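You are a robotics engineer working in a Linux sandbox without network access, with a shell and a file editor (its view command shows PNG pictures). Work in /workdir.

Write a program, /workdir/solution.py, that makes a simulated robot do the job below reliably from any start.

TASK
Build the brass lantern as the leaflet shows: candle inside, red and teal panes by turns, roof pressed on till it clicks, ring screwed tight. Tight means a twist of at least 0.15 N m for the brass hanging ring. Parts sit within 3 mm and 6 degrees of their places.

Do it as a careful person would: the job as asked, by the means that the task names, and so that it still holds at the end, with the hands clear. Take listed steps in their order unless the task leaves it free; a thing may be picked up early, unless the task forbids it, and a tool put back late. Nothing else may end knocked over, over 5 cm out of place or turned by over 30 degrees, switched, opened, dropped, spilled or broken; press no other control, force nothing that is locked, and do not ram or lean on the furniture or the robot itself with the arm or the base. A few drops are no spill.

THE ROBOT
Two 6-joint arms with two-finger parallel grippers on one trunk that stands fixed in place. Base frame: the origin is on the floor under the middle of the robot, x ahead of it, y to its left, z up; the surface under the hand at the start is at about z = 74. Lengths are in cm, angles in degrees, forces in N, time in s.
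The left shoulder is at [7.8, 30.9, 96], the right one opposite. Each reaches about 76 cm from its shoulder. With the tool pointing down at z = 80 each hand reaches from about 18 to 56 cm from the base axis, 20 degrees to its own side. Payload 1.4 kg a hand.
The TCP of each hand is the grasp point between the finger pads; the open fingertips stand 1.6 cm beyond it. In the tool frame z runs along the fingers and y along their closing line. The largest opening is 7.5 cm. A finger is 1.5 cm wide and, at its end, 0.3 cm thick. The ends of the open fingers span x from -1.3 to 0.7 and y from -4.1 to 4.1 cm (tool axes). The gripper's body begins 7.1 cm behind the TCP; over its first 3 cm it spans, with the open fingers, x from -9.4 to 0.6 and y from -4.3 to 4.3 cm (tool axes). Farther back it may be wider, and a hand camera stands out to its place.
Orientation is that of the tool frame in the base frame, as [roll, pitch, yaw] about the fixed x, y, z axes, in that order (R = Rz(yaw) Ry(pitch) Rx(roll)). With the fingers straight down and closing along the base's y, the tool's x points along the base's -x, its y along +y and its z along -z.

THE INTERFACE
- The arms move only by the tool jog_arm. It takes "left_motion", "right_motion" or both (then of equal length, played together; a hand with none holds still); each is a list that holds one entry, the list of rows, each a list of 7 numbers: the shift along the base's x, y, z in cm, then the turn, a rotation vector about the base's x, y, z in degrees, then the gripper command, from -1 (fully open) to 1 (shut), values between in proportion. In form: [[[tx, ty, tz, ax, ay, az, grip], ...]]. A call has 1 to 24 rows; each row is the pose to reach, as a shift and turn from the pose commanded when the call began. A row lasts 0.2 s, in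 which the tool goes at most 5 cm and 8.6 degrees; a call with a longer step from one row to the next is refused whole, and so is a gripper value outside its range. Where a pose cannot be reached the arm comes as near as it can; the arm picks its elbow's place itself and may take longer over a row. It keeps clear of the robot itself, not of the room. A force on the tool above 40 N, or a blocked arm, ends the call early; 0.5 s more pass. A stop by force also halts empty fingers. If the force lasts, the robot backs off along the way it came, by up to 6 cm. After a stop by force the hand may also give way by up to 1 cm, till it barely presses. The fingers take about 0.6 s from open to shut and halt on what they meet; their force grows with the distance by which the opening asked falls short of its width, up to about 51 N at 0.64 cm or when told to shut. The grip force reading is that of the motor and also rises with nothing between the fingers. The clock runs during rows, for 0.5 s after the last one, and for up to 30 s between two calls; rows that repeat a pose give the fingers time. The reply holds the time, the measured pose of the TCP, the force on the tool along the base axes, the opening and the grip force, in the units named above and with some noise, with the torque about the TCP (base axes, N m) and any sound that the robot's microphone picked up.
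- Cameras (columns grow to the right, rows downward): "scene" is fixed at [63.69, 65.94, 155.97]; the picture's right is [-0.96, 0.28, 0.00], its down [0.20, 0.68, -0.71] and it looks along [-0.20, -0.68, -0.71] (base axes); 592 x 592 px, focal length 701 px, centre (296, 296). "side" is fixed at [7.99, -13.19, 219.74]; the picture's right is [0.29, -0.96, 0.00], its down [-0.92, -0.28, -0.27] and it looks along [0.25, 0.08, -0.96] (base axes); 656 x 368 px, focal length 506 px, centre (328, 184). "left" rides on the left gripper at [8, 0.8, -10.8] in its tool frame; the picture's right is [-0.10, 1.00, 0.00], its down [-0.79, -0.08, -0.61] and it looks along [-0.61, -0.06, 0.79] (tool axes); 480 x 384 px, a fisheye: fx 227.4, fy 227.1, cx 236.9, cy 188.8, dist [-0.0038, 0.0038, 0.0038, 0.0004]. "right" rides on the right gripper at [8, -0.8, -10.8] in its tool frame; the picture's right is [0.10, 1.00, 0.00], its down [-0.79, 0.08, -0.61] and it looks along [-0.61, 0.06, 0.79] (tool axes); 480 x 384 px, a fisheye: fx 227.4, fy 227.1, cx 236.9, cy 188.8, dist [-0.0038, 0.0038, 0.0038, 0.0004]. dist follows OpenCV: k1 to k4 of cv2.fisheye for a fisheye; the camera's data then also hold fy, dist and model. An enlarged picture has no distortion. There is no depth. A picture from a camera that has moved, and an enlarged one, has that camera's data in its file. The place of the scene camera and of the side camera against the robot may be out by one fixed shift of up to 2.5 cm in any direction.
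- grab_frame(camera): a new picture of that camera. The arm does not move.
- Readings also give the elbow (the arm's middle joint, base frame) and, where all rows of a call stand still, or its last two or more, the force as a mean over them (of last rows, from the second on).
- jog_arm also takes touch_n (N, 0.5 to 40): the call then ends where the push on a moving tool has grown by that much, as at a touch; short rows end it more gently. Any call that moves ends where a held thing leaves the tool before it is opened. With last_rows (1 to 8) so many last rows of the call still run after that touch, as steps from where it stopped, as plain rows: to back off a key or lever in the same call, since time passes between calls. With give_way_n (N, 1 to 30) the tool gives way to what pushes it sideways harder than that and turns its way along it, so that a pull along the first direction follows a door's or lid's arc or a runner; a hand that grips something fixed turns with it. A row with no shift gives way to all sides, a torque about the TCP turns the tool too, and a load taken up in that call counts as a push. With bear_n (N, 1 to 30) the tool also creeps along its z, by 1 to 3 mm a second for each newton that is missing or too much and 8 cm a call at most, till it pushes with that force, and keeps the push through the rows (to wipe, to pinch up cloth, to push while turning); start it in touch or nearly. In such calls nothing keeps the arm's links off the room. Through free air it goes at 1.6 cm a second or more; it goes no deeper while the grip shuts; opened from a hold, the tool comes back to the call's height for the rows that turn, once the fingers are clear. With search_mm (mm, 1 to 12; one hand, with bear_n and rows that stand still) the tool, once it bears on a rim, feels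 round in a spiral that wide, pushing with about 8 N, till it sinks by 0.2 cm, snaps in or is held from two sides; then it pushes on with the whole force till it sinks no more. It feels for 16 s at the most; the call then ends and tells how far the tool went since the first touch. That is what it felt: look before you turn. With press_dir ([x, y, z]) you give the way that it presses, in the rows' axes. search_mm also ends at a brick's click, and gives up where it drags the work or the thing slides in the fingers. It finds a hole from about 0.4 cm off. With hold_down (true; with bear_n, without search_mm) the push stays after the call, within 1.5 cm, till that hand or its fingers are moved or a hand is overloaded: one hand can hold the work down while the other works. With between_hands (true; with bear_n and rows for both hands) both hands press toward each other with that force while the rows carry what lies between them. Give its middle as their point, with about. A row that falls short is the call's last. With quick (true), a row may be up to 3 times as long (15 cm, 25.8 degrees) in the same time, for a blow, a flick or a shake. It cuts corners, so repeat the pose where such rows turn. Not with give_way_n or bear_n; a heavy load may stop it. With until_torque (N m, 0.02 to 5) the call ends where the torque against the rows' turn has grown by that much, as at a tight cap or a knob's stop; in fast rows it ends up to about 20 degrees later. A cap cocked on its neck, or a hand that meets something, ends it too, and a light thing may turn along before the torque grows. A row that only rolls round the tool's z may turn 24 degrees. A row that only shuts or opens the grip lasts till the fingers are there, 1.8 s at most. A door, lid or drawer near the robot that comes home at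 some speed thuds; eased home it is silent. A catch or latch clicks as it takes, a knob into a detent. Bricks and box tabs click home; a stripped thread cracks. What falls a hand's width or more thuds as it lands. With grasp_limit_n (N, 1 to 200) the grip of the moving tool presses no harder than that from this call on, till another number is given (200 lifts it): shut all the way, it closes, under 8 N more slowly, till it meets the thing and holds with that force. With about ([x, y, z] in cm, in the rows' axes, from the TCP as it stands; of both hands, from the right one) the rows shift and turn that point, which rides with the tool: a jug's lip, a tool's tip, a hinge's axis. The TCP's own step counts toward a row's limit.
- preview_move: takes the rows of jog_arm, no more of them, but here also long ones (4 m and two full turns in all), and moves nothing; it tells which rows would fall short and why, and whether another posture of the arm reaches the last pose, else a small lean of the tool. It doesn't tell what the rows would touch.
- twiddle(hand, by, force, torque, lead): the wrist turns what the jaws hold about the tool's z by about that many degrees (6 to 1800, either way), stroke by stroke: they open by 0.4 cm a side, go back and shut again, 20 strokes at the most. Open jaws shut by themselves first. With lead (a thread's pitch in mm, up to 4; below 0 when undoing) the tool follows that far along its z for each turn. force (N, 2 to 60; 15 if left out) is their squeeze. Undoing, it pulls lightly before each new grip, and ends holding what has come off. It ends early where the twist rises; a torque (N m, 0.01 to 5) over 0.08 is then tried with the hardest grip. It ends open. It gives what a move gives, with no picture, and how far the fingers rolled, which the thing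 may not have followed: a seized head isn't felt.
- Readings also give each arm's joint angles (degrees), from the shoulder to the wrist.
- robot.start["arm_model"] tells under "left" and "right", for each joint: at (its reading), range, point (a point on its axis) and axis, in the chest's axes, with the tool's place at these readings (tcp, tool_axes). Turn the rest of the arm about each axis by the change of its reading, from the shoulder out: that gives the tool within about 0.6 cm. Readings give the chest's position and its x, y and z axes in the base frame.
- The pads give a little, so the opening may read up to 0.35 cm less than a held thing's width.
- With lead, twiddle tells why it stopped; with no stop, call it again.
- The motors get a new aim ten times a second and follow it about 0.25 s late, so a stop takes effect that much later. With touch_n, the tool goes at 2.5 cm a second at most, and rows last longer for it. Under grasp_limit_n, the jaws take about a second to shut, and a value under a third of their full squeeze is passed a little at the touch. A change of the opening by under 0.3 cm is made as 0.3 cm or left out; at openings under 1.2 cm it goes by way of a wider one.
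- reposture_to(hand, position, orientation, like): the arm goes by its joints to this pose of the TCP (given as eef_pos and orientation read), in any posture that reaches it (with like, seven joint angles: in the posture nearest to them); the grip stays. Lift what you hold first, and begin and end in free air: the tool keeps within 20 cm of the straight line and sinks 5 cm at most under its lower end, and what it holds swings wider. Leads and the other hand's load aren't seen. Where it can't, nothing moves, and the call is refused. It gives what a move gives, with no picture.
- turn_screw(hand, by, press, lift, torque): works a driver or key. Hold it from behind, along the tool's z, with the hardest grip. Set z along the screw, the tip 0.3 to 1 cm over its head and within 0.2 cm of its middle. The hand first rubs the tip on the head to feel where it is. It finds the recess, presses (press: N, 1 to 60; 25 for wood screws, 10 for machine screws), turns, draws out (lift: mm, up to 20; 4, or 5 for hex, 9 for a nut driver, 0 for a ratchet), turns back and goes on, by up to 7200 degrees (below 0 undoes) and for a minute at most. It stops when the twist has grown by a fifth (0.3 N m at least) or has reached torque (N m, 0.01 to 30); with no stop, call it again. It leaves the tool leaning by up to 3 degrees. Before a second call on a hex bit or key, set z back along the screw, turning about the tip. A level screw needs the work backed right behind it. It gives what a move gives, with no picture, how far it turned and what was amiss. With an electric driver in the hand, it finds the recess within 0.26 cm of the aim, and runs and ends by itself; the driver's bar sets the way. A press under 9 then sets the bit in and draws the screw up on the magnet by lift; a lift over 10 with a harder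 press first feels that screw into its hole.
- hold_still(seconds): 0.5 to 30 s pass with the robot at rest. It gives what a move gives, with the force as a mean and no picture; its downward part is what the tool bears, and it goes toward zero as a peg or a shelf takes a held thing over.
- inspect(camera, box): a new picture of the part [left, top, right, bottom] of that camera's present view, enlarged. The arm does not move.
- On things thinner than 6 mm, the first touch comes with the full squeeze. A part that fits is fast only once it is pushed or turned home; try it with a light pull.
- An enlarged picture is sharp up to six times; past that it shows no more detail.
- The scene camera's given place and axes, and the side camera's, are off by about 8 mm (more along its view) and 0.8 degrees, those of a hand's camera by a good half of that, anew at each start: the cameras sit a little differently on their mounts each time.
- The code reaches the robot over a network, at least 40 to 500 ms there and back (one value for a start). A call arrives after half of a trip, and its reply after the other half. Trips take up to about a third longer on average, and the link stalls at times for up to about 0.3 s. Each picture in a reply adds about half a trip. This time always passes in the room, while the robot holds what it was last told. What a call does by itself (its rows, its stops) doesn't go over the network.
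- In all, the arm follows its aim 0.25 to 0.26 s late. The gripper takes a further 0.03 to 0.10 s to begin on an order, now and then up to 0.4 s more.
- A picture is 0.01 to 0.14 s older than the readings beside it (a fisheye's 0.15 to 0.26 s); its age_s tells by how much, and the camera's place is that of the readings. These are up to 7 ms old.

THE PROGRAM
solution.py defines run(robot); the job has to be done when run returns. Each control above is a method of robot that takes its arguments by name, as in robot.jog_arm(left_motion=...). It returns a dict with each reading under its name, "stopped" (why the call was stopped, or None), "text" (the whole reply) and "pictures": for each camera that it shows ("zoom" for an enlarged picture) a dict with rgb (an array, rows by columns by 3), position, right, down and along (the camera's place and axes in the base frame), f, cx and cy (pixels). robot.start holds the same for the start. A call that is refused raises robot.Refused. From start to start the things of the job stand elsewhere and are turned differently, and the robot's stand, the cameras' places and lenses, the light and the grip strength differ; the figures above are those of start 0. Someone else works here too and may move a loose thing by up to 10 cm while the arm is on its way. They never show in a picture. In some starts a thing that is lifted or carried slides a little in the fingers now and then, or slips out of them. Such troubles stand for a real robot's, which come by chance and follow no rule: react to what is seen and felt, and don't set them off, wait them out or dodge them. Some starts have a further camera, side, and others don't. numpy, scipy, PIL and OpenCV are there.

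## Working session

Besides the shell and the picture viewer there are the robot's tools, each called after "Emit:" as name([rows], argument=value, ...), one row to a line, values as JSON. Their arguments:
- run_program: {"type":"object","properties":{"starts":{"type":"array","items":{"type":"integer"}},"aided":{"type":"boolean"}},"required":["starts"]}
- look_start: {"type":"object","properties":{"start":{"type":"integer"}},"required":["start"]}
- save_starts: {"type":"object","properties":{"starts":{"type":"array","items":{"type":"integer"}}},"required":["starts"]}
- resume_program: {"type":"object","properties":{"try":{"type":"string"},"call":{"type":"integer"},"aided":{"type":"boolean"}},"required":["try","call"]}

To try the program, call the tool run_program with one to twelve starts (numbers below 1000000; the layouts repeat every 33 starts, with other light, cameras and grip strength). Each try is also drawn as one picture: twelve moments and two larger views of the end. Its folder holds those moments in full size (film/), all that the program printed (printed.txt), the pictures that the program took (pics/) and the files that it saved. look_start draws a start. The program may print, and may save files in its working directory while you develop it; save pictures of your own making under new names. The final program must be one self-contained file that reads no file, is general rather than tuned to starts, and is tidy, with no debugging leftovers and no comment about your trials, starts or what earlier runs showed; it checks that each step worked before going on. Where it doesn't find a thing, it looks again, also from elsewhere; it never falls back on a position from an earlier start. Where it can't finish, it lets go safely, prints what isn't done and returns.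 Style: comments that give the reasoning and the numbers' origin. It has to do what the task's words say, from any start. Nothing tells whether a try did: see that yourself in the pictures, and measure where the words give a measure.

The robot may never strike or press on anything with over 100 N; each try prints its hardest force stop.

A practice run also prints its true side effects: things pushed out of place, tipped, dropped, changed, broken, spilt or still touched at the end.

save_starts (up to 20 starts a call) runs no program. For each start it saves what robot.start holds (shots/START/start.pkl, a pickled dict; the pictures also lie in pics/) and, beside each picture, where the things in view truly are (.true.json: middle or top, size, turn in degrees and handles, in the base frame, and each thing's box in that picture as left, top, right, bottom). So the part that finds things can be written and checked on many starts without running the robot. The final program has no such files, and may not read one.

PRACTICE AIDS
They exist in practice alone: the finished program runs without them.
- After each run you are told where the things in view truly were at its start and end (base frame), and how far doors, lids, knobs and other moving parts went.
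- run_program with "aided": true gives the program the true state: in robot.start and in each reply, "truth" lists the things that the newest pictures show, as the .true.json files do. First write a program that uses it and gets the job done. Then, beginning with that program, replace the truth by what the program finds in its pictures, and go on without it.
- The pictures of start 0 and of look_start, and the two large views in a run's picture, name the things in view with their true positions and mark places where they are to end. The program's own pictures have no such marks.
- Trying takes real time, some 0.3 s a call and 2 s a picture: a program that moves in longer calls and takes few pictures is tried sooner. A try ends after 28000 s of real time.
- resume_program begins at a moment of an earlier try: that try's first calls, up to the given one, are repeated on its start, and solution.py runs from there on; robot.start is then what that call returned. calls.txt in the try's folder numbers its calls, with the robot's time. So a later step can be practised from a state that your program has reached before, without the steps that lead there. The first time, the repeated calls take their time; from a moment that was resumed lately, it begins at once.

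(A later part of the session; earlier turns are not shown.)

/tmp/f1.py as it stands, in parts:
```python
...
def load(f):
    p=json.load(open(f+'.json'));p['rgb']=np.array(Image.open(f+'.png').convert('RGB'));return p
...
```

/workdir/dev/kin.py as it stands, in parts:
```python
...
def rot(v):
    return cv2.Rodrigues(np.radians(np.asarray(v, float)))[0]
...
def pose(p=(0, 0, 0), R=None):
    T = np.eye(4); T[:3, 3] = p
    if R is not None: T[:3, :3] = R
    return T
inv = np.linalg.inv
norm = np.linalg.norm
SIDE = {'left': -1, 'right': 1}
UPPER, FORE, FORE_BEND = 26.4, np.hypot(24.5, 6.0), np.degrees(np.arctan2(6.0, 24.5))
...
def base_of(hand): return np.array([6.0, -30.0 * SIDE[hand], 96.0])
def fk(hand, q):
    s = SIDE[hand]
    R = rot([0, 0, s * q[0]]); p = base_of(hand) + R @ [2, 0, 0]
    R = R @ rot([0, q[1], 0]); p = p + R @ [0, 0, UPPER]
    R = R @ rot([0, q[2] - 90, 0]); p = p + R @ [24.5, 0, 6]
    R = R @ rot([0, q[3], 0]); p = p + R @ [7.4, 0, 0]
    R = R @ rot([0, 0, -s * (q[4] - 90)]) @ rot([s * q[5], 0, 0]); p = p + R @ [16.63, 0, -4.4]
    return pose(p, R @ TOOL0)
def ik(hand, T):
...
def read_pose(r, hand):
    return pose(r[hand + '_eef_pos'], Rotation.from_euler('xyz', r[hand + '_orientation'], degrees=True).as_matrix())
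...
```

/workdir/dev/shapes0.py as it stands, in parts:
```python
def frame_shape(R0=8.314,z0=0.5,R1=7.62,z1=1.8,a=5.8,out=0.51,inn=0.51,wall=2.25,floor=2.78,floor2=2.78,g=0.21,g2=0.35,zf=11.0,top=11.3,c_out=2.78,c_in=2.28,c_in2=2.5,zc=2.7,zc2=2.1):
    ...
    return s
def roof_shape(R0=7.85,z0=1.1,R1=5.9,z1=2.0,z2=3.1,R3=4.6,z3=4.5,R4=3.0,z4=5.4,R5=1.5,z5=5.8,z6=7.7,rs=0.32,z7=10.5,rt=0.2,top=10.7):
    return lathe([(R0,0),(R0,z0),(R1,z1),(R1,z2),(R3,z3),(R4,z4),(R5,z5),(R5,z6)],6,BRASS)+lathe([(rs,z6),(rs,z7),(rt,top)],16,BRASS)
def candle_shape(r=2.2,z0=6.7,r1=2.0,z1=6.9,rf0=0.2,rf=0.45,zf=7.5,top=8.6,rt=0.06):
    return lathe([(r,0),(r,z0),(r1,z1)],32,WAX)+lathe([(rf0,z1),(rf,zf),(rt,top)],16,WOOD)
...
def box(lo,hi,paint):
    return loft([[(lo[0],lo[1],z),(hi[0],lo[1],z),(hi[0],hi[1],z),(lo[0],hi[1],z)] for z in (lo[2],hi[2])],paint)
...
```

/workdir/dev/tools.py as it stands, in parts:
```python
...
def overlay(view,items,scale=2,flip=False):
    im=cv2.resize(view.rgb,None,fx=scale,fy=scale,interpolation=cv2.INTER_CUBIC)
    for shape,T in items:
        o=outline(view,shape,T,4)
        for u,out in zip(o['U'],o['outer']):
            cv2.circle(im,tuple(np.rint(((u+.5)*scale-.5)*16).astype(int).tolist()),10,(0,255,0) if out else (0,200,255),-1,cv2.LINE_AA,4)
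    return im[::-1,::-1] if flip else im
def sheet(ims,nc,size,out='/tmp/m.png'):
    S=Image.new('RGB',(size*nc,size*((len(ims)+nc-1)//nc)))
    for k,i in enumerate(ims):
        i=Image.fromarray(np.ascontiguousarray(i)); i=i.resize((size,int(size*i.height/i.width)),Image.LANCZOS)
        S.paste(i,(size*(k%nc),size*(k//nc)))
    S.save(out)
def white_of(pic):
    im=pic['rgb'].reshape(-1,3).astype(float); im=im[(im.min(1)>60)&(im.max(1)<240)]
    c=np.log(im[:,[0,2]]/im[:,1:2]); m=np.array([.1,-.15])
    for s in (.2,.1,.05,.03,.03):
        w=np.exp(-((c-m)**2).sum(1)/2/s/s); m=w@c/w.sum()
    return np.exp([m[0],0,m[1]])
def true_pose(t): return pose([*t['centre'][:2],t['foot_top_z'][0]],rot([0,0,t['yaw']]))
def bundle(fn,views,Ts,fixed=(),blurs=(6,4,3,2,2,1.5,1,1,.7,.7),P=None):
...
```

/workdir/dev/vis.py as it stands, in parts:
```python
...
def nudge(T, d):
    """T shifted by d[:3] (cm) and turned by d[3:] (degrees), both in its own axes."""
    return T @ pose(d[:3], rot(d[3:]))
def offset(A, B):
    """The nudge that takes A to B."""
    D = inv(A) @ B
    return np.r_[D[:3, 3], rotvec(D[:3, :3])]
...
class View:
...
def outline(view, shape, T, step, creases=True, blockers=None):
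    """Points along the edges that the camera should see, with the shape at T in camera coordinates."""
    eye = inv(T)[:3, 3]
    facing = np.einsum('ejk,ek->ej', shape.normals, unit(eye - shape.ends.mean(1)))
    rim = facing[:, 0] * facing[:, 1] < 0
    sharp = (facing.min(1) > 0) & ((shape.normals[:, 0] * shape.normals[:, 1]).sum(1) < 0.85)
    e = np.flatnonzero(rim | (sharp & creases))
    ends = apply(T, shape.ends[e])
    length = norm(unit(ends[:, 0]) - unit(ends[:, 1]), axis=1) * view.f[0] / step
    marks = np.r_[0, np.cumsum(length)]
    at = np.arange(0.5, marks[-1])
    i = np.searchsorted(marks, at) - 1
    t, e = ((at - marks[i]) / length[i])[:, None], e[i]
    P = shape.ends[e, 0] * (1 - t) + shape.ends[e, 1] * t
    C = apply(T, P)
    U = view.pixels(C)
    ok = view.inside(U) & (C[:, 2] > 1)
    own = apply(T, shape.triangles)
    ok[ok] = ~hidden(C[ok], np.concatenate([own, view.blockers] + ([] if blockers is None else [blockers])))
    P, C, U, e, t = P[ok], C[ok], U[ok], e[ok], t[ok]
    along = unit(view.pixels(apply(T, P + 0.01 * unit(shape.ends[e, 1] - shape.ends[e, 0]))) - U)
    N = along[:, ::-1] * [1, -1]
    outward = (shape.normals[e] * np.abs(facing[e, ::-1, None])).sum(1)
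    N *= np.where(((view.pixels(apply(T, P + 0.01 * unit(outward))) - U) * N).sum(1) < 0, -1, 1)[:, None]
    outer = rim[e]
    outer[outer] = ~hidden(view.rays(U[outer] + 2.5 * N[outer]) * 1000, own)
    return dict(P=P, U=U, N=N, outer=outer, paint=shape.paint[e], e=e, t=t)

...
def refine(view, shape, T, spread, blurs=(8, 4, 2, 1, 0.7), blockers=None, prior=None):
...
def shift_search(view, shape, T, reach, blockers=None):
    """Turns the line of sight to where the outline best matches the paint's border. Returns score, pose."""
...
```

```bash
cd /workdir; cat > /tmp/f2.py <<'E'
for f in('kin','vis','shapes0','tools'): exec(open(f'/workdir/dev/{f}.py').read())
S=frame_shape(); D={}; allv=[];allT=[]
for s in (8,9,10,11):
    st,L=pickle.load(open(f'runs/005_start{s}/log.pkl','rb'))
    W={c:white_of(p) for c,p in st['pictures'].items()}
    tr={t['name']:t for t in st['truth']}
    Tw=true_pose(tr['brass lantern frame'])
    for l in L:
        if 'frame' not in l['tag']: continue
        v=View(l['pic'],W[l['cam']]);T=inv(v.T)@Tw
        sc,T=shift_search(v,S,T,80)
        T,H,q,o=refine(v,S,T,[2,2,2,5,5,5],(12,8,5,3,2,1,.7))
        h=l['cam']; M=read_pose(l['r'],h); true=Tw@inv(T)@inv(v.T)@M
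        D.setdefault((s,h),[]).append(dict(q=ik(h,M),qc=ik(h,l['cmd'][h]),M=M,mount=inv(M)@v.T,T=T,H=H,qual=q,Tw=Tw,true=true))
        if q>.75 and len(D[s,h])%6==0: allv.append(v);allT.append(T)
pickle.dump(D,open('/tmp/D.pkl','wb'))
for k in D: print(k,np.array([d['qual'] for d in D[k]]))
for k in ((8,'left'),(10,'right')):
  for d in D[k][:12]: print(d['q'].round(),offset(d['M'],d['true']),ik(k[1],d['true'])-d['q'] if ik(k[1],d['true']) is not None else None)
bundle(frame_shape,allv,allT,fixed=('R0',),blurs=(2,2,1.5,1,1,1,.7,.7,.7))
E
python3 /tmp/f2.py
```

```text
(8, 'left') [0.39 0.81 0.82 0.82 0.82 0.82 0.89 0.83 0.32 0.75 0.75 0.86 0.82 0.85 0.78 0.84 0.9  0.8  0.8  0.84 0.85 0.83 0.8  0.79 0.85 0.82]
(8, 'right') [0.8  0.82 0.78 0.77 0.75 0.83 0.79 0.81 0.81 0.82 0.78 0.75 0.82 0.76 0.77 0.77 0.78 0.77 0.77 0.87]
(9, 'left') [0.86 0.84 0.79 0.86 0.83 0.89 0.82 0.89 0.87 0.84 0.78 0.89 0.78 0.86 0.85 0.85 0.78 0.83 0.8  0.87 0.86 0.84 0.88 0.82 0.83 0.8 ]
(9, 'right') [0.83 0.86 0.79 0.83 0.79 0.84 0.81 0.79 0.75 0.8  0.8  0.72 0.87 0.72 0.82 0.85 0.77 0.82 0.83 0.81]
(10, 'left') [0.89 0.87 0.8  0.85 0.85 0.88 0.82 0.87 0.84 0.81 0.79 0.89 0.77 0.83 0.76 0.86 0.81 0.8  0.81 0.85 0.84 0.8  0.78 0.83 0.83 0.84]
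(10, 'right') [0.76 0.82 0.79 0.76 0.83 0.79 0.83 0.7  0.79 0.89 0.83 0.86 0.78 0.76 0.83 0.81 0.8  0.82 0.79 0.78]
(11, 'left') [0.86 0.76 0.77 0.84 0.79 0.8  0.77 0.83 0.85 0.88 0.83 0.84 0.88 0.82 0.85 0.78 0.78 0.86 0.81 0.84 0.79 0.87 0.84 0.82 0.81 0.77]
(11, 'right') [0.8  0.88 0.78 0.84 0.84 0.8  0.84 0.79 0.85 0.73 0.84 0.83 0.84 0.83 0.87 0.79 0.77 0.87 0.87 0.79]
[ 45.  19.  97.  44. 117.  53.] [-0.65  0.24 -0.02 -8.15  3.71 -2.14] [ -0.62   7.89 -13.29  15.03   1.29   6.04]
[ 19.  31.  71.  75.  69. -57.] [ 0.9   0.45 -0.01  2.86  4.6  -0.18] [-0.25  5.38 -7.51  7.41  2.35 -1.85]
[35. 32. 70. 67. 89. 66.] [-0.8   1.24  0.6  -5.72  0.54  1.32] [-0.84  4.47 -6.03  6.98  1.79 -2.16]
[28. 11. 91. 54. 80. -3.] [ 0.92  1.16  0.52 -1.54  5.63  0.78] [-0.68  4.02 -3.92  5.57  1.7  -2.27]
[ 22.  41.  60.  78.  62. -77.] [ 1.11  0.16 -0.05  3.95  3.4  -0.72] [-0.33  6.29 -9.8   8.77  2.53 -1.93]
[ 33.   6. 101.  52.  89.  12.] [ 0.61  1.61  0.48 -2.89  4.93  1.37] [-1.37  3.53 -3.03  4.89  1.47 -2.66]
[ 11.  15.  84.  62.  56. -59.] [ 1.05  0.24  0.52  3.12  4.03 -1.43] [ 0.06  4.86 -5.47  6.21  1.97 -1.61]
[ 20.   9.  96.  45.  68. -37.] [ 1.5   0.68  0.61  1.72  5.23 -0.58] [-0.79  4.43 -4.28  5.64  1.55 -2.14]
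[ 45.  19.  97.  43. 112.  60.] [-0.56 -0.11 -0.15 -8.27  2.26 -3.12] [ -0.11   7.5  -13.02  14.6    1.62   6.54]
[ 50.  26.  81.  61. 122.  61.] [-0.52  1.53  1.13 -4.67  0.57  4.13] [-1.49  2.76 -2.69  4.12  1.62 -3.11]
[34. 37. 67. 68. 95. 28.] [ 0.1   1.38  0.28 -4.2   3.85  2.07] [-0.65  4.55 -6.53  7.27  1.97 -2.13]
[ 25.  28.  66.  70.  66. -59.] [ 1.36  0.26  0.28  3.37  4.48 -0.52] [-0.51  5.41 -7.3   7.67  2.13 -2.18]
[ 33.  19.  79.  72.  86. -27.] [ 0.7  -0.43  0.62 -2.23  2.06  0.3 ] [-1.47  2.07 -1.13  2.05 -1.25 -1.41]
[39. 18. 93. 61. 94. 37.] [ 0.06 -0.97  0.68  1.14  3.32 -0.21] [-1.71  2.23 -1.2   2.24 -1.2  -1.71]
[ 31. -14. 124.  32.  84.  -0.] [ 0.9  -0.56  0.89 -0.77  2.94 -0.27] [-1.41  2.59 -0.28  0.8  -1.56 -1.76]
[33. 28. 65. 77. 95. 44.] [ 0.1  -0.77  0.72  1.53  3.18 -0.49] [-1.19  2.3  -1.68  2.68 -1.21 -1.41]
[ 22.  -4. 117.  43.  78. -38.] [ 0.66 -0.03  0.79 -2.44  1.29  0.33] [-1.13  2.46 -0.65  1.03 -1.53 -1.33]
[ 37.  23.  90.  57.  86. -52.] [ 0.94 -0.1   0.77 -2.99  0.71  0.25] [-1.65  2.22 -1.31  2.06 -1.5  -1.64]
[ 55.  -8. 109.  51. 119.  51.] [ 0.47 -1.18  1.34  2.18  2.78 -2.12] [-2.45  1.68  0.61  0.46 -1.81 -2.79]
[ 36.  24.  88.  62.  91. -40.] [ 0.71 -0.19  0.74 -2.9   1.29 -0.22] [-1.48  2.21 -1.44  2.1  -1.45 -1.67]
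[34. 20. 78. 68. 96. 55.] [-0.09 -0.9   0.83  2.31  2.81 -0.41] [-1.44  2.26 -1.32  2.45 -1.25 -1.49]
[ 46.  -5. 117.  42. 104.  26.] [ 0.64 -1.02  1.06  0.71  3.37 -1.08] [-2.22  2.17 -0.05  0.85 -1.69 -2.37]
[ 30.  14.  91.  59.  78. -56.] [ 0.74  0.07  0.72 -2.86  0.41  0.39] [-1.23  2.14 -1.08  1.89 -1.52 -1.42]
[ 47.  14.  93.  61. 112.  60.] [-0.01 -1.05  1.15  2.65  2.74 -1.37] [-2.    2.07 -0.66  1.78 -1.35 -2.05]
{'R0': 8.314, 'z0': 0.565, 'R1': 7.645, 'z1': 1.842, 'a': 5.816, 'out': 0.512, 'inn': 0.513, 'wall': 2.258, 'floor': 2.834, 'floor2': 2.783, 'g': 0.206, 'g2': 0.346, 'zf': 11.039, 'top': 11.368, 'c_out': 2.763, 'c_in': 2.245, 'c_in2': 2.515, 'zc': 2.741, 'zc2': 1.895} [0.82 0.86 0.8  0.8  0.83 0.79 0.89 0.89 0.85 0.83 0.85 0.82 0.88 0.89 0.82 0.83 0.8  0.86 0.83 0.81 0.84 0.86 0.82 0.81 0.83 0.88]
```

```bash
cd /workdir; cat > /tmp/f3.py <<'E'
for f in('kin','vis','shapes0','tools'): exec(open(f'/workdir/dev/{f}.py').read())
from scipy.optimize import least_squares
D=pickle.load(open('/tmp/D.pkl','rb'))
def chain(hand,q):
    s = SIDE[hand]; out=[]
    R = rot([0, 0, s * q[0]]); out.append((base_of(hand),s*R[:,2])); p = base_of(hand) + R @ [2, 0, 0]
    out.append((p,R[:,1])); R = R @ rot([0, q[1], 0]); p = p + R @ [0, 0, UPPER]
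    out.append((p,R[:,1])); R = R @ rot([0, q[2] - 90, 0]); p = p + R @ [24.5, 0, 6]
    out.append((p,R[:,1])); R = R @ rot([0, q[3], 0]); p = p + R @ [7.4, 0, 0]
    out.append((p,-s*R[:,2])); R = R @ rot([0, 0, -s * (q[4] - 90)]); out.append((p,s*R[:,0])); R=R@ rot([s * q[5], 0, 0])
    return out,p,R
def grav(h,q):
    J,p,R=chain(h,q)
    m=[(1,1.2,(J[1][0]+J[2][0])/2),(2,1.0,(J[2][0]+J[3][0])/2),(3,.45,J[4][0]),(5,1.0,p+R@[6,0,-1])]
    return np.array([sum(np.cross(c-J[i][0],[0,0,-w*.098])@J[i][1] for k,w,c in m if k>=i) for i in range(6)])
for mode in (0,1,2):
  for (s,h),L in D.items():
    L=[d for d in L if d['qual']>.7]
    for d in L: d['g']=grav(h,d['q']); d['s']=np.tanh((d['qc']-d['q'])/.15)
    def res(x,raw=False):
        Tw=nudge(L[0]['Tw'],[x[24],x[25],x[27],0,0,x[26]])
        r=np.array([offset(nudge(fk(h,d['q']+x[:6]+x[6:12]*d['g']*(mode>0)+x[12:18]*d['s']*(mode>1)),x[18:24])@d['mount']@d['T']@pose([0,0,11]),Tw@pose([0,0,11])) for d in L])
        if raw: return r
        return np.r_[(r/[.05,.05,.05,.2,.2,.2]).ravel(),x[:18]/3,x[18:24]/.6,x[24:]/[.04,.04,.3,.05]]
    x=least_squares(res,np.zeros(28),loss='soft_l1',max_nfev=12).x
    print(mode,s,h,res(x,1).std(0),'off',x[:6],*(('g',x[7:12],'mount',x[18:24]) if mode==1 else ()),*(('b',x[12:18]) if mode==2 else ()))
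E
python3 /tmp/f3.py
```

```text
0 8 left [0.11 0.12 0.09 0.14 0.08 0.12] off [ 0.29  1.17  1.54  2.52  1.91 -0.38]
0 8 right [0.08 0.05 0.04 0.06 0.1  0.11] off [-0.23  0.35  0.06  0.71  0.4   1.42]
0 9 left [0.08 0.06 0.06 0.1  0.09 0.12] off [-1.52  0.37  0.16  3.07  0.11  0.29]
0 9 right [0.05 0.07 0.07 0.11 0.08 0.14] off [ 1.04  0.05  0.53 -4.54  0.89 -0.74]
0 10 left [0.02 0.06 0.08 0.06 0.08 0.09] off [ 1.24  0.15 -0.23 -2.68  0.4   0.29]
0 10 right [0.08 0.07 0.07 0.1  0.07 0.14] off [-1.88  0.16  0.81  2.26 -1.67 -0.66]
0 11 left [0.06 0.06 0.11 0.1  0.08 0.11] off [ 0.38 -0.4   0.41 -1.61  0.82  1.43]
0 11 right [0.06 0.07 0.06 0.11 0.09 0.12] off [ 0.21  0.26  0.61  0.91  1.2  -2.3 ]
1 8 left [0.13 0.12 0.07 0.13 0.11 0.12] off [ 0.02  0.3   0.23  1.58  1.8  -0.39] g [ 0.04  0.52  0.05 -0.37  0.  ] mount [ 0.04  0.06 -0.04 -0.34  0.32  0.35]
1 8 right [0.16 0.09 0.03 0.18 0.12 0.11] off [-0.36  0.04  0.03  0.05  0.23  0.35] g [ 0.03  0.13  0.02 -0.06  0.  ] mount [-0.62 -0.1   0.35  0.08 -0.13  0.36]
1 9 left [0.07 0.05 0.06 0.12 0.11 0.12] off [-0.4   0.62  0.19  3.41  0.06  0.26] g [-0.02 -0.13  0.44 -0.46 -0.  ] mount [ 0.34 -0.51  0.28  0.14  0.36 -0.15]
1 9 right [0.34 0.23 0.08 0.24 0.4  0.23] off [ 0.38 -0.05 -0.09 -0.18  0.13 -0.18] g [ 0.06 -0.44 -0.01  0.03 -0.  ] mount [ 0.13  0.21 -0.1   0.23 -0.11 -0.19]
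1 10 left [0.03 0.07 0.07 0.06 0.09 0.09] off [ 1.16 -0.77 -0.27 -3.    0.41  0.29] g [0.07 0.13 0.04 0.32 0.  ] mount [ 0.59 -0.04  0.25  0.23  0.11 -0.23]
1 10 right [0.08 0.07 0.07 0.1  0.09 0.13] off [-1.12  0.16  0.01  1.74 -1.66 -0.53] g [ 0.01  0.22  0.03 -0.46 -0.01] mount [-0.09 -0.14  0.26  0.5  -0.1  -0.43]
1 11 left [0.05 0.07 0.09 0.08 0.08 0.1 ] off [ 0.39 -0.41 -0.06 -1.07  0.82  0.7 ] g [ 0.04 -0.04  0.27  0.07  0.  ] mount [-0.38 -0.14  0.75  0.16 -0.06 -0.63]
1 11 right [0.05 0.07 0.06 0.12 0.08 0.12] off [ 0.25  0.26 -0.38  1.35  1.21 -1.56] g [ 0.    0.08  0.14 -0.28 -0.04] mount [ 0.56  0.18 -0.91  0.52 -0.17 -0.84]
2 8 left [0.1  0.09 0.07 0.13 0.11 0.08] off [ 0.03  0.39  0.2   2.01  1.84 -0.37] b [-0.15 -0.04  0.04  0.26  0.04 -0.03]
2 8 right [0.13 0.09 0.03 0.21 0.16 0.13] off [-0.36  0.04  0.02  0.02  0.22  0.29] b [-0.17 -0.06 -0.06  0.06  0.1  -0.08]
2 9 left [0.09 0.08 0.08 0.1  0.12 0.1 ] off [-0.4   0.26  0.22  1.61  0.1   0.13] b [-0.03 -0.    0.05  0.06  0.06  0.01]
2 9 right [0.14 0.08 0.06 0.21 0.17 0.15] off [ 0.94 -0.22 -0.26 -1.72  0.79 -0.43] b [-0.1  -0.06 -0.14 -0.03 -0.05  0.03]
2 10 left [0.03 0.06 0.07 0.07 0.09 0.07] off [ 1.15 -0.75 -0.25 -2.99  0.42  0.3 ] b [-0.04 -0.03 -0.04 -0.03  0.05  0.01]
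2 10 right [0.07 0.06 0.07 0.1  0.1  0.12] off [-1.77  0.18 -0.2   2.89 -1.65 -0.7 ] b [ 0.01 -0.05 -0.02  0.05  0.08  0.08]
2 11 left [0.03 0.07 0.08 0.1  0.09 0.07] off [ 0.39 -0.38 -0.06 -0.99  0.82  0.72] b [-0.09  0.   -0.04  0.03 -0.04  0.01]
2 11 right [0.05 0.06 0.08 0.11 0.2  0.11] off [-0.08  0.06  0.05  0.58  1.38 -1.14] b [-0.11 -0.01  0.06  0.13 -0.02  0.1 ]
```

```bash
cd /workdir; cat >> dev/shapes0.py <<'E'
def rack_shape(L=12,W=7.5,z0=0.8,z1=2.2,a=0.2,b=1.0,row=5.0,Lr=12,w=2.7,t=0.15,h=9.3,pitch=8.0):
    s=box((-L,-W,0),(L,W,z0),WOOD)
    for y,paint in ((-row,RED),(row,TEAL)):
        s=s+box((-Lr,y+a,z0),(Lr,y+b,z1),WOOD)+box((-Lr,y-b,z0),(Lr,y-a,z1),WOOD)
        for x in (-pitch,0,pitch): s=s+box((x-w,y-t,z0),(x+w,y+t,z0+h),paint)
    return s
E
cat > /tmp/f4.py <<'E'
for f in('kin','vis','shapes0','tools'): exec(open(f'/workdir/dev/{f}.py').read())
from scipy.optimize import least_squares
D=pickle.load(open('/tmp/D.pkl','rb')); CAL={}
for (s,h),L in D.items():
    L=[d for d in L if d['qual']>.7]
    def res(x):
        Tw=nudge(L[0]['Tw'],[x[12],x[13],0,0,0,x[14]])
        r=np.array([offset(nudge(fk(h,d['q']+x[:6])@d['mount'],x[6:12])@d['T']@pose([0,0,11]),Tw@pose([0,0,11])) for d in L])
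        return np.r_[(r/[.07,.07,.07,.12,.12,.12]).ravel(),x[:6]/3,x[6:12]/.35,x[12:]/[.04,.04,.3]]
    CAL[s,h]=least_squares(res,np.zeros(15),method='lm').x; print(s,h,CAL[s,h])
pickle.dump(CAL,open('/tmp/CAL.pkl','wb'))
E
python3 /tmp/f4.py
cat > /tmp/f5.py <<'E'
for f in('kin','vis','shapes0','tools'): exec(open(f'/workdir/dev/{f}.py').read())
CAL=pickle.load(open('/tmp/CAL.pkl','rb')); ims=[]
for name,fn,fixed in (('brass lantern roof',roof_shape,('R0',)),('pane rack',rack_shape,('pitch',)),('red glass bead',bead_shape,('top','r3')),('brass hanging ring',ring_shape,('R',)),('short battery candle',candle_shape,('r',))):
  S=fn(); views=[];Ts=[];T0=[]
  for s in (8,9,10,11):
    st,L=pickle.load(open(f'runs/005_start{s}/log.pkl','rb'))
    if s==10: L+=pickle.load(open(f'runs/004_start10/log.pkl','rb'))[1]
    W={c:white_of(p) for c,p in st['pictures'].items()}
    Tw=true_pose({t['name']:t for t in st['truth']}[name])
    for l in L:
        h=l['cam']
        if l['tag']!=name or h not in SIDE: continue
        v=View(l['pic'],W[h]); M=read_pose(l['r'],h); x=CAL[s,h]
        T=inv(nudge(fk(h,ik(h,M)+x[:6])@inv(M)@v.T,x[6:12]))@Tw; T0.append(T)
        T,H,q,o=refine(v,S,T,[.2,.2,.1,.3,.3,1],(8,5,3))
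        views.append(v);Ts.append(T)
  P=bundle(fn,views,Ts,fixed,blurs=(8,8,6,6,4,4,3,3,2,2,1.5,1.5,1,1,.7,.7))
  e=np.array([offset(a,b) for a,b in zip(T0,Ts)]); print(np.median(e,0),e.std(0),np.array([norm(a[:3,3])/norm(b[:3,3]) for a,b in zip(T0,Ts)])*100-100)
  S=fn(**P); ims+=[overlay(views[i],[(S,Ts[i])],flip=True) for i in ((-1,-2) if name[0] in 'bp' else (-3,))]
sheet(ims,3,600)
E
python3 /tmp/f5.py
```

```text
8 left [-0.66  2.29 -2.3   5.1   1.96 -0.89  0.06  0.06  0.13  0.32  0.09  0.08  0.4   0.33  1.24]
8 right [-0.14  0.23  0.21  0.61  0.5   1.42 -0.21  0.05  0.94 -0.19 -0.19 -0.07 -0.   -0.    0.22]
9 left [-1.    1.22 -0.78  3.15  0.22  0.23 -0.41 -0.29  0.13  0.28 -0.37 -0.18 -0.14  0.18  0.99]
9 right [ 1.73 -1.36  2.06 -4.64  0.98 -1.16  0.25  0.27 -0.53 -0.3  -0.62 -0.55  0.39  0.14  1.55]
10 left [ 1.32 -0.92  1.28 -3.08  0.49  0.54 -0.03 -0.7  -0.24  0.12 -0.21 -0.16  0.33  0.04 -1.06]
10 right [-1.48  1.18 -0.61  2.62 -1.65 -1.15 -0.05 -0.23  0.4  -0.1  -0.37 -0.29 -0.03 -0.26 -0.51]
11 left [ 0.83 -0.91  1.53 -2.2   0.93  1.44 -0.11 -0.21  0.81 -0.02 -0.02  0.    0.19 -0.15 -0.32]
11 right [ 0.08  0.6   0.29  0.83  1.34 -2.29  0.33  0.24 -1.02 -0.08 -0.28 -0.35 -0.1  -0.07  0.17]
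{'R0': 7.85, 'z0': 1.185, 'R1': 5.774, 'z1': 1.265, 'z2': 2.799, 'R3': 4.61, 'z3': 4.082, 'R4': 2.734, 'z4': 4.8, 'R5': 1.501, 'z5': 5.489, 'z6': 7.58, 'rs': 0.383, 'z7': 10.562, 'rt': 0.257, 'top': 10.701} [0.82 0.7  0.78 0.77 0.9  0.88 0.68 0.84 0.61 0.84 0.87 0.86 0.72 0.4  0.7  0.86 0.26 0.7  0.85 0.83 0.81 0.37 0.78 0.73 0.9  0.91 0.88 0.34 0.41 0.87 0.23 0.29 0.76 0.77 0.67 0.75 0.86 0.77 0.73
 0.81 0.71 0.84]
[ 0.07  0.24 -0.11 -0.06  0.16 -0.08] [0.63 0.62 0.28 1.54 1.91 1.66] [-0.05  0.21  0.79 -0.03  0.16  0.25  0.33  0.36  0.33  0.52 -1.78 -2.57 -1.04  1.96 -1.54 -1.61  1.59 -2.16 -1.1  -1.89 -0.56  0.55 -0.78  2.34  0.36  0.56  0.26  0.51 -5.74 -0.76 -0.24  1.41  0.71
 -0.06 -0.24 -0.21  0.84 -0.21  0.01  0.05  0.51  0.53]
{'L': 11.983, 'W': 7.49, 'z0': 0.733, 'z1': 2.105, 'a': 0.238, 'b': 1.0, 'row': 5.006, 'Lr': 11.981, 'w': 2.684, 't': 0.141, 'h': 9.292, 'pitch': 8.0} [0.21 0.19 0.37 0.17 0.16 0.8  0.86 0.86 0.84 0.85 0.89 0.9  0.88 0.89 0.83 0.88 0.82 0.9  0.88 0.89]
[-0.02  0.14 -0.07 -0.32  0.5  -0.16] [0.4  0.66 0.55 1.09 1.75 1.03] [-5.03 -0.03 -4.36 -2.31 -1.06  1.78  0.64  1.5   1.12  1.58 -1.54 -0.97 -1.09 -2.17 -2.3  -0.67 -0.45 -1.08 -1.41 -0.4 ]
{'r0': 1.099, 'r1': 1.341, 'r2': 1.613, 'r3': 1.66, 'top': 2.4, 'bore': 0.427, 'mouth': 0.552} [0.87 0.63 0.85 0.67 0.05 0.03 0.05 0.05 0.39]
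[-0.2  -0.21 -0.36  0.33  0.08 -0.62] [0.53 0.47 0.7  6.91 9.02 8.3 ] [-0.08  0.23 -1.54 -2.82  4.65 -5.55 -2.06 -1.97 -4.56]
{'rc': 1.137, 'zc': 1.233, 'rn': 0.68, 'zn': 1.741, 'R': 1.55, 'r': 0.355, 'zr': 3.302} [0.8  0.86 0.14 0.83 0.07 0.35 0.11 0.07 0.22 0.25]
[-0.43  0.04 -1.69  0.41 -0.69  0.05] [1.45 1.36 2.82 4.24 8.93 5.3 ] [ -3.46  -2.42  -8.23  -6.78  -1.49  -7.78  -6.2  -13.83 -29.3  -14.76]
{'r': 2.2, 'z0': 6.227, 'r1': 2.244, 'z1': 6.054, 'rf0': 0.258, 'rf': 0.499, 'zf': 6.842, 'top': 8.39, 'rt': 0.086} [0.85 0.76 0.04 0.8  0.85 0.87 0.57 0.39 0.78 0.88]
[ 0.44 -0.29  0.22 -0.15 -0.08  0.48] [0.5  0.41 0.35 0.8  2.53 3.38] [ 1.25  1.62 -2.93 -1.98  2.1   4.15  2.71  0.09  1.84  2.54]
```

View /tmp/m.png

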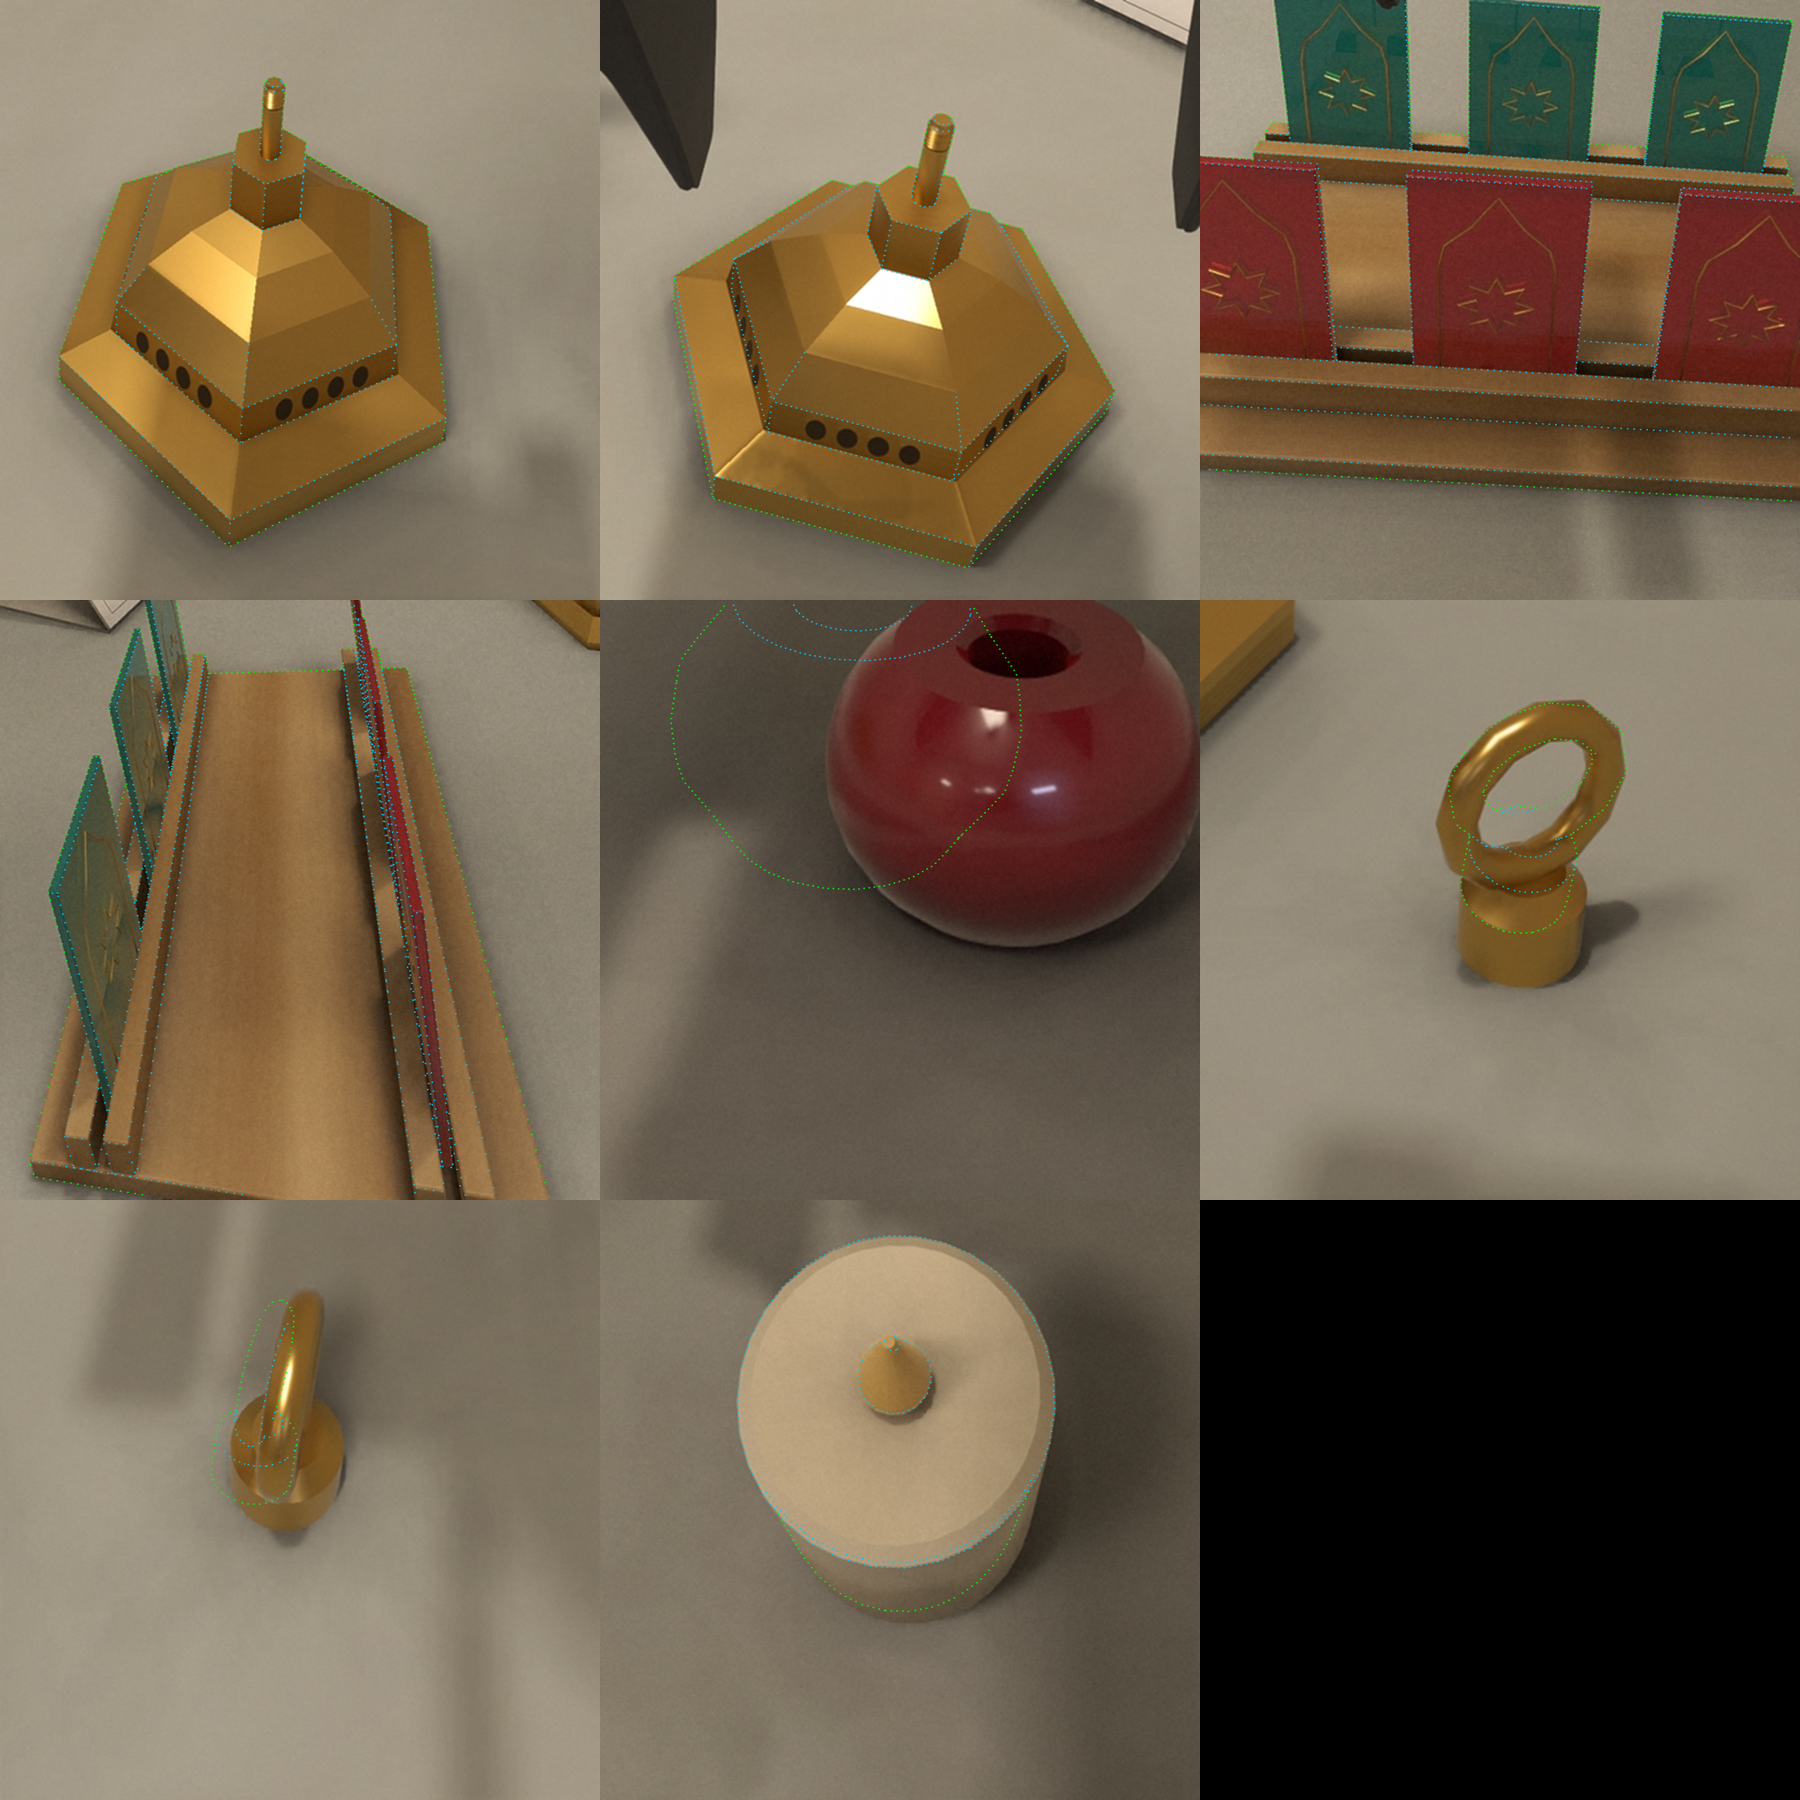

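```bash
cd /workdir; cat > /tmp/f4.py <<'E'
for f in('kin','vis','shapes0','tools'): exec(open(f'/workdir/dev/{f}.py').read())
from scipy.optimize import least_squares
src=open('/tmp/f3.py').read(); exec(src[src.index('def chain'):src.index('for mode')])
D=pickle.load(open('/tmp/D.pkl','rb')); CAL={}
for mode in (1,0):
 for (s,h),L in D.items():
    L=[d for d in L if d['qual']>.7]
    for d in L: d['g']=grav(h,d['q']); d['s']=np.tanh((d['qc']-d['q'])/.15)
    def res(x,raw=0):
        Tw=nudge(L[0]['Tw'],[0,0,0,0,0,x[15]])
        r=np.array([offset(pose(x[12:15])@nudge(fk(h,d['q']+x[:6]+mode*(x[16:22]*d['g']+x[22:28]*d['s']))@d['mount'],x[6:12])@d['T']@pose([0,0,11]),Tw@pose([0,0,11])) for d in L])
        if raw: return r
        return np.r_[(r/[.03,.03,.03,.08,.08,.08]).ravel(),x[:6]/3,x[6:12]/.35,x[12:16]/[2,2,2,.3],x[16:]/.3]
    x=CAL[s,h]=least_squares(res,np.zeros(28),method='lm').x; print(s,h,res(x,1).std(0),x[:6],x[6:12],x[12:15],*([x[17:21],x[22:]] if mode else []))
pickle.dump(CAL,open('/tmp/CAL.pkl','wb'))
E
python3 /tmp/f4.py; sed -i 's/T=inv(nudge(fk/T=inv(pose(x[12:15])@nudge(fk/' /tmp/f5.py
```

```text
8 left [0.04 0.05 0.04 0.12 0.08 0.08] [ 0.86 -0.48  1.75  4.71  1.85 -0.6 ] [ 0.02 -0.08 -0.16  0.24  0.23  0.19] [ 2.22  0.05 -0.4 ] [ 0.04 -0.27  0.69  0.24] [-0.12 -0.04  0.    0.04  0.03 -0.01]
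8 right [0.07 0.03 0.04 0.05 0.08 0.1 ] [-0.4  -0.47 -0.76  1.26  0.49  1.38] [-0.21  0.03  0.92 -0.18 -0.2  -0.07] [-0.03  0.28 -0.38] [0.04 0.1  0.18 0.37] [-0.03 -0.01 -0.03 -0.03  0.08  0.05]
9 left [0.06 0.04 0.06 0.09 0.07 0.1 ] [ 0.21 -0.52  1.75  3.23  0.14  0.45] [-0.45 -0.41  0.01  0.24 -0.24 -0.11] [ 1.45  0.11 -0.39] [ 0.03 -0.25  0.5   0.21] [-0.05 -0.01  0.   -0.01  0.04  0.02]
9 right [0.04 0.06 0.06 0.09 0.06 0.13] [-0.11 -0.49  0.88 -4.38  0.91 -1.44] [ 0.19  0.3  -0.36 -0.22 -0.52 -0.49] [-1.77  0.49  0.02] [ 0.04 -0.08  0.17  0.27] [-0.06 -0.02 -0.06 -0.02  0.07 -0.  ]
10 left [0.01 0.05 0.07 0.07 0.06 0.07] [ 0.14 -0.07  0.53 -3.23  0.44  0.43] [-0.04 -0.64 -0.1   0.16 -0.22 -0.17] [-1.41  0.05  0.28] [ 0.04 -0.1   0.34  0.29] [-0.04 -0.02 -0.02 -0.01  0.06  0.  ]
10 right [0.06 0.04 0.05 0.1  0.08 0.12] [-0.81 -0.89 -0.52  3.15 -1.68 -0.97] [ 0.02 -0.27  0.25 -0.12 -0.39 -0.34] [ 1.22  0.19 -0.44] [0.08 0.18 0.15 0.31] [-0.   -0.06 -0.06 -0.04  0.05  0.06]
11 left [0.04 0.05 0.09 0.08 0.08 0.09] [ 0.52 -0.59  1.57 -1.85  0.86  1.48] [-0.11 -0.14  0.85  0.    0.    0.04] [-0.64  0.14 -0.14] [ 0.04 -0.25  0.43  0.12] [-0.08 -0.01 -0.03  0.01  0.01 -0.01]
11 right [0.03 0.05 0.06 0.07 0.06 0.08] [-0.11 -0.54  0.05  1.44  1.28 -2.28] [ 0.37  0.04 -1.13 -0.18 -0.32 -0.4 ] [ 0.39  0.53 -0.32] [0.04 0.07 0.16 0.37] [-0.15 -0.    0.02  0.02 -0.02  0.06]
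8 left [0.05 0.08 0.06 0.13 0.08 0.12] [ 0.85 -0.12  0.41  4.91  1.85 -0.61] [ 0.02 -0.04 -0.14  0.27  0.22  0.18] [ 2.18  0.06 -0.41]
8 right [0.08 0.04 0.05 0.06 0.08 0.12] [-0.29  0.08 -0.18  1.14  0.47  1.48] [-0.18  0.14  0.88 -0.19 -0.24 -0.1 ] [-0.01  0.15 -0.38]
9 left [0.07 0.05 0.07 0.1  0.08 0.12] [0.16 0.01 0.23 3.39 0.13 0.38] [-0.45 -0.36  0.02  0.26 -0.25 -0.13] [ 1.33  0.17 -0.36]
9 right [0.05 0.08 0.06 0.08 0.06 0.14] [ 0.01  0.06  0.52 -4.62  0.91 -1.33] [ 0.19  0.3  -0.31 -0.23 -0.57 -0.52] [-1.83  0.33  0.21]
10 left [0.03 0.06 0.08 0.06 0.07 0.09] [ 0.07  0.51 -0.16 -3.14  0.43  0.36] [-0.04 -0.55 -0.13  0.17 -0.25 -0.18] [-1.51  0.08  0.25]
10 right [0.07 0.05 0.06 0.12 0.07 0.14] [-0.79 -0.24  0.44  3.02 -1.7  -0.94] [ 0.03 -0.15  0.17 -0.13 -0.43 -0.37] [ 1.19  0.14 -0.49]
11 left [0.06 0.06 0.09 0.08 0.08 0.11] [ 0.45  0.14  0.12 -1.89  0.85  1.42] [-0.11 -0.13  0.9   0.01 -0.02  0.04] [-0.81  0.19  0.03]
11 right [0.05 0.07 0.06 0.1  0.06 0.13] [ 0.03 -0.04  0.51  1.33  1.26 -2.16] [ 0.4   0.18 -1.13 -0.13 -0.37 -0.44] [ 0.39  0.36 -0.33]
```

```bash
cd /workdir; sed -i 's/def candle_shape(r=2.2,z0=6.7,r1=2.0,z1=6.9,rf0=0.2,rf=0.45,zf=7.5/def candle_shape(r=2.2,z0=6.5,r1=2.0,z1=6.6,rf0=0.25,rf=0.5,zf=7.2/; s/R1=5.9,z1=2.0,z2=3.1,R3=4.6,z3=4.5,R4=3.0,z4=5.4,R5=1.5,z5=5.8,z6=7.7,rs=0.32/R1=5.77,z1=1.6,z2=2.8,R3=4.6,z3=4.1,R4=3.0,z4=5.0,R5=1.5,z5=5.5,z6=7.6,rs=0.39/' dev/shapes0.py; sed -i 's/\.sum(1) < 0.85)/.sum(1) < CREASE)/' dev/vis.py; sed -i '1i CREASE=0.85' dev/vis.py
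sed -i "s/  S=fn(); views/  CREASE=.99 if 'roof' in name else .93 if 'candle' in name else .8; S=fn(); views/; s/((-1,-2) if name\[0\] in 'bp' else (-3,))/((-3,) if 'rack' not in name else ())/; s/sheet(ims,3,600)/sheet(ims,2,640)/" /tmp/f5.py;  python3 /tmp/f5.py
```

```text
{'R0': 7.85, 'z0': 1.189, 'R1': 5.774, 'z1': 1.266, 'z2': 2.799, 'R3': 4.609, 'z3': 4.083, 'R4': 2.999, 'z4': 4.99, 'R5': 1.501, 'z5': 5.489, 'z6': 7.582, 'rs': 0.394, 'z7': 10.511, 'rt': 0.286, 'top': 10.679} [0.82 0.7  0.79 0.78 0.9  0.88 0.69 0.85 0.61 0.84 0.87 0.86 0.72 0.87 0.7  0.87 0.87 0.69 0.86 0.83 0.81 0.87 0.77 0.73 0.91 0.89 0.88 0.89 0.87 0.87 0.88 0.77 0.76 0.77 0.67 0.74 0.86 0.77 0.72
 0.81 0.71 0.84]
[-0.08 -0.05 -0.1  -0.19  0.14 -0.36] [0.19 0.31 0.07 0.35 0.31 0.17] [ 0.02  0.25  0.69  0.06  0.21  0.3   0.35  0.34  0.34  0.44  0.24  0.26 -0.02  0.02 -0.01  0.1   0.25  0.1  -0.11  0.11 -0.05  0.35  0.14  0.47  0.14  0.17  0.17  0.07  0.22  0.33  0.22  0.6   0.17
 -0.02 -0.01 -0.06  0.15 -0.16  0.    0.02  0.09  0.2 ]
{'L': 11.981, 'W': 7.491, 'z0': 0.731, 'z1': 2.104, 'a': 0.24, 'b': 1.0, 'row': 5.004, 'Lr': 11.981, 'w': 2.683, 't': 0.142, 'h': 9.298, 'pitch': 8.0} [0.87 0.81 0.77 0.89 0.85 0.79 0.86 0.86 0.84 0.85 0.9  0.9  0.88 0.89 0.84 0.88 0.84 0.9  0.87 0.91]
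[-0.26 -0.11 -0.15 -0.33  0.41 -0.28] [0.09 0.16 0.08 0.3  0.15 0.25] [-0.26 -0.6   0.01 -0.15 -0.59  0.07 -0.4  -0.07 -0.23 -0.06 -0.22 -0.25 -0.32  0.02  0.1  -0.33 -0.5  -0.31 -0.24 -0.41]
{'r0': 1.105, 'r1': 1.39, 'r2': 1.622, 'r3': 1.66, 'top': 2.4, 'bore': 0.429, 'mouth': 0.555} [0.86 0.62 0.84 0.64 0.9  0.67 0.38 0.05 0.56]
[-0.19 -0.11 -0.26 -0.03 -0.22  2.51] [0.2  0.14 0.12 1.38 0.69 4.48] [-0.62 -0.45 -0.54  0.18 -0.56 -0.6  -2.9  -1.22 -0.75]
{'rc': 1.138, 'zc': 1.238, 'rn': 0.555, 'zn': 1.808, 'R': 1.55, 'r': 0.355, 'zr': 3.308} [0.8  0.57 0.76 0.84 0.81 0.87 0.84 0.56 0.76 0.87]
[-0.1   0.06 -0.98  0.35 -0.07 -0.02] [0.38 0.36 0.25 0.76 1.08 0.4 ] [-3.48 -5.69 -3.59 -2.9  -3.88 -2.89 -2.84 -3.02 -3.87 -2.89]
{'r': 2.2, 'z0': 6.246, 'r1': 2.199, 'z1': 6.236, 'rf0': 0.345, 'rf': 0.502, 'zf': 6.926, 'top': 8.421, 'rt': 0.094} [0.85 0.85 0.79 0.81 0.88 0.86 0.59 0.9  0.84 0.87]
[ 0.2   0.07  0.17 -0.12 -0.12  0.08] [0.28 0.3  0.1  0.95 1.17 4.34] [1.   1.05 0.65 1.35 1.43 1.28 0.66 1.55 1.45 1.29]
```

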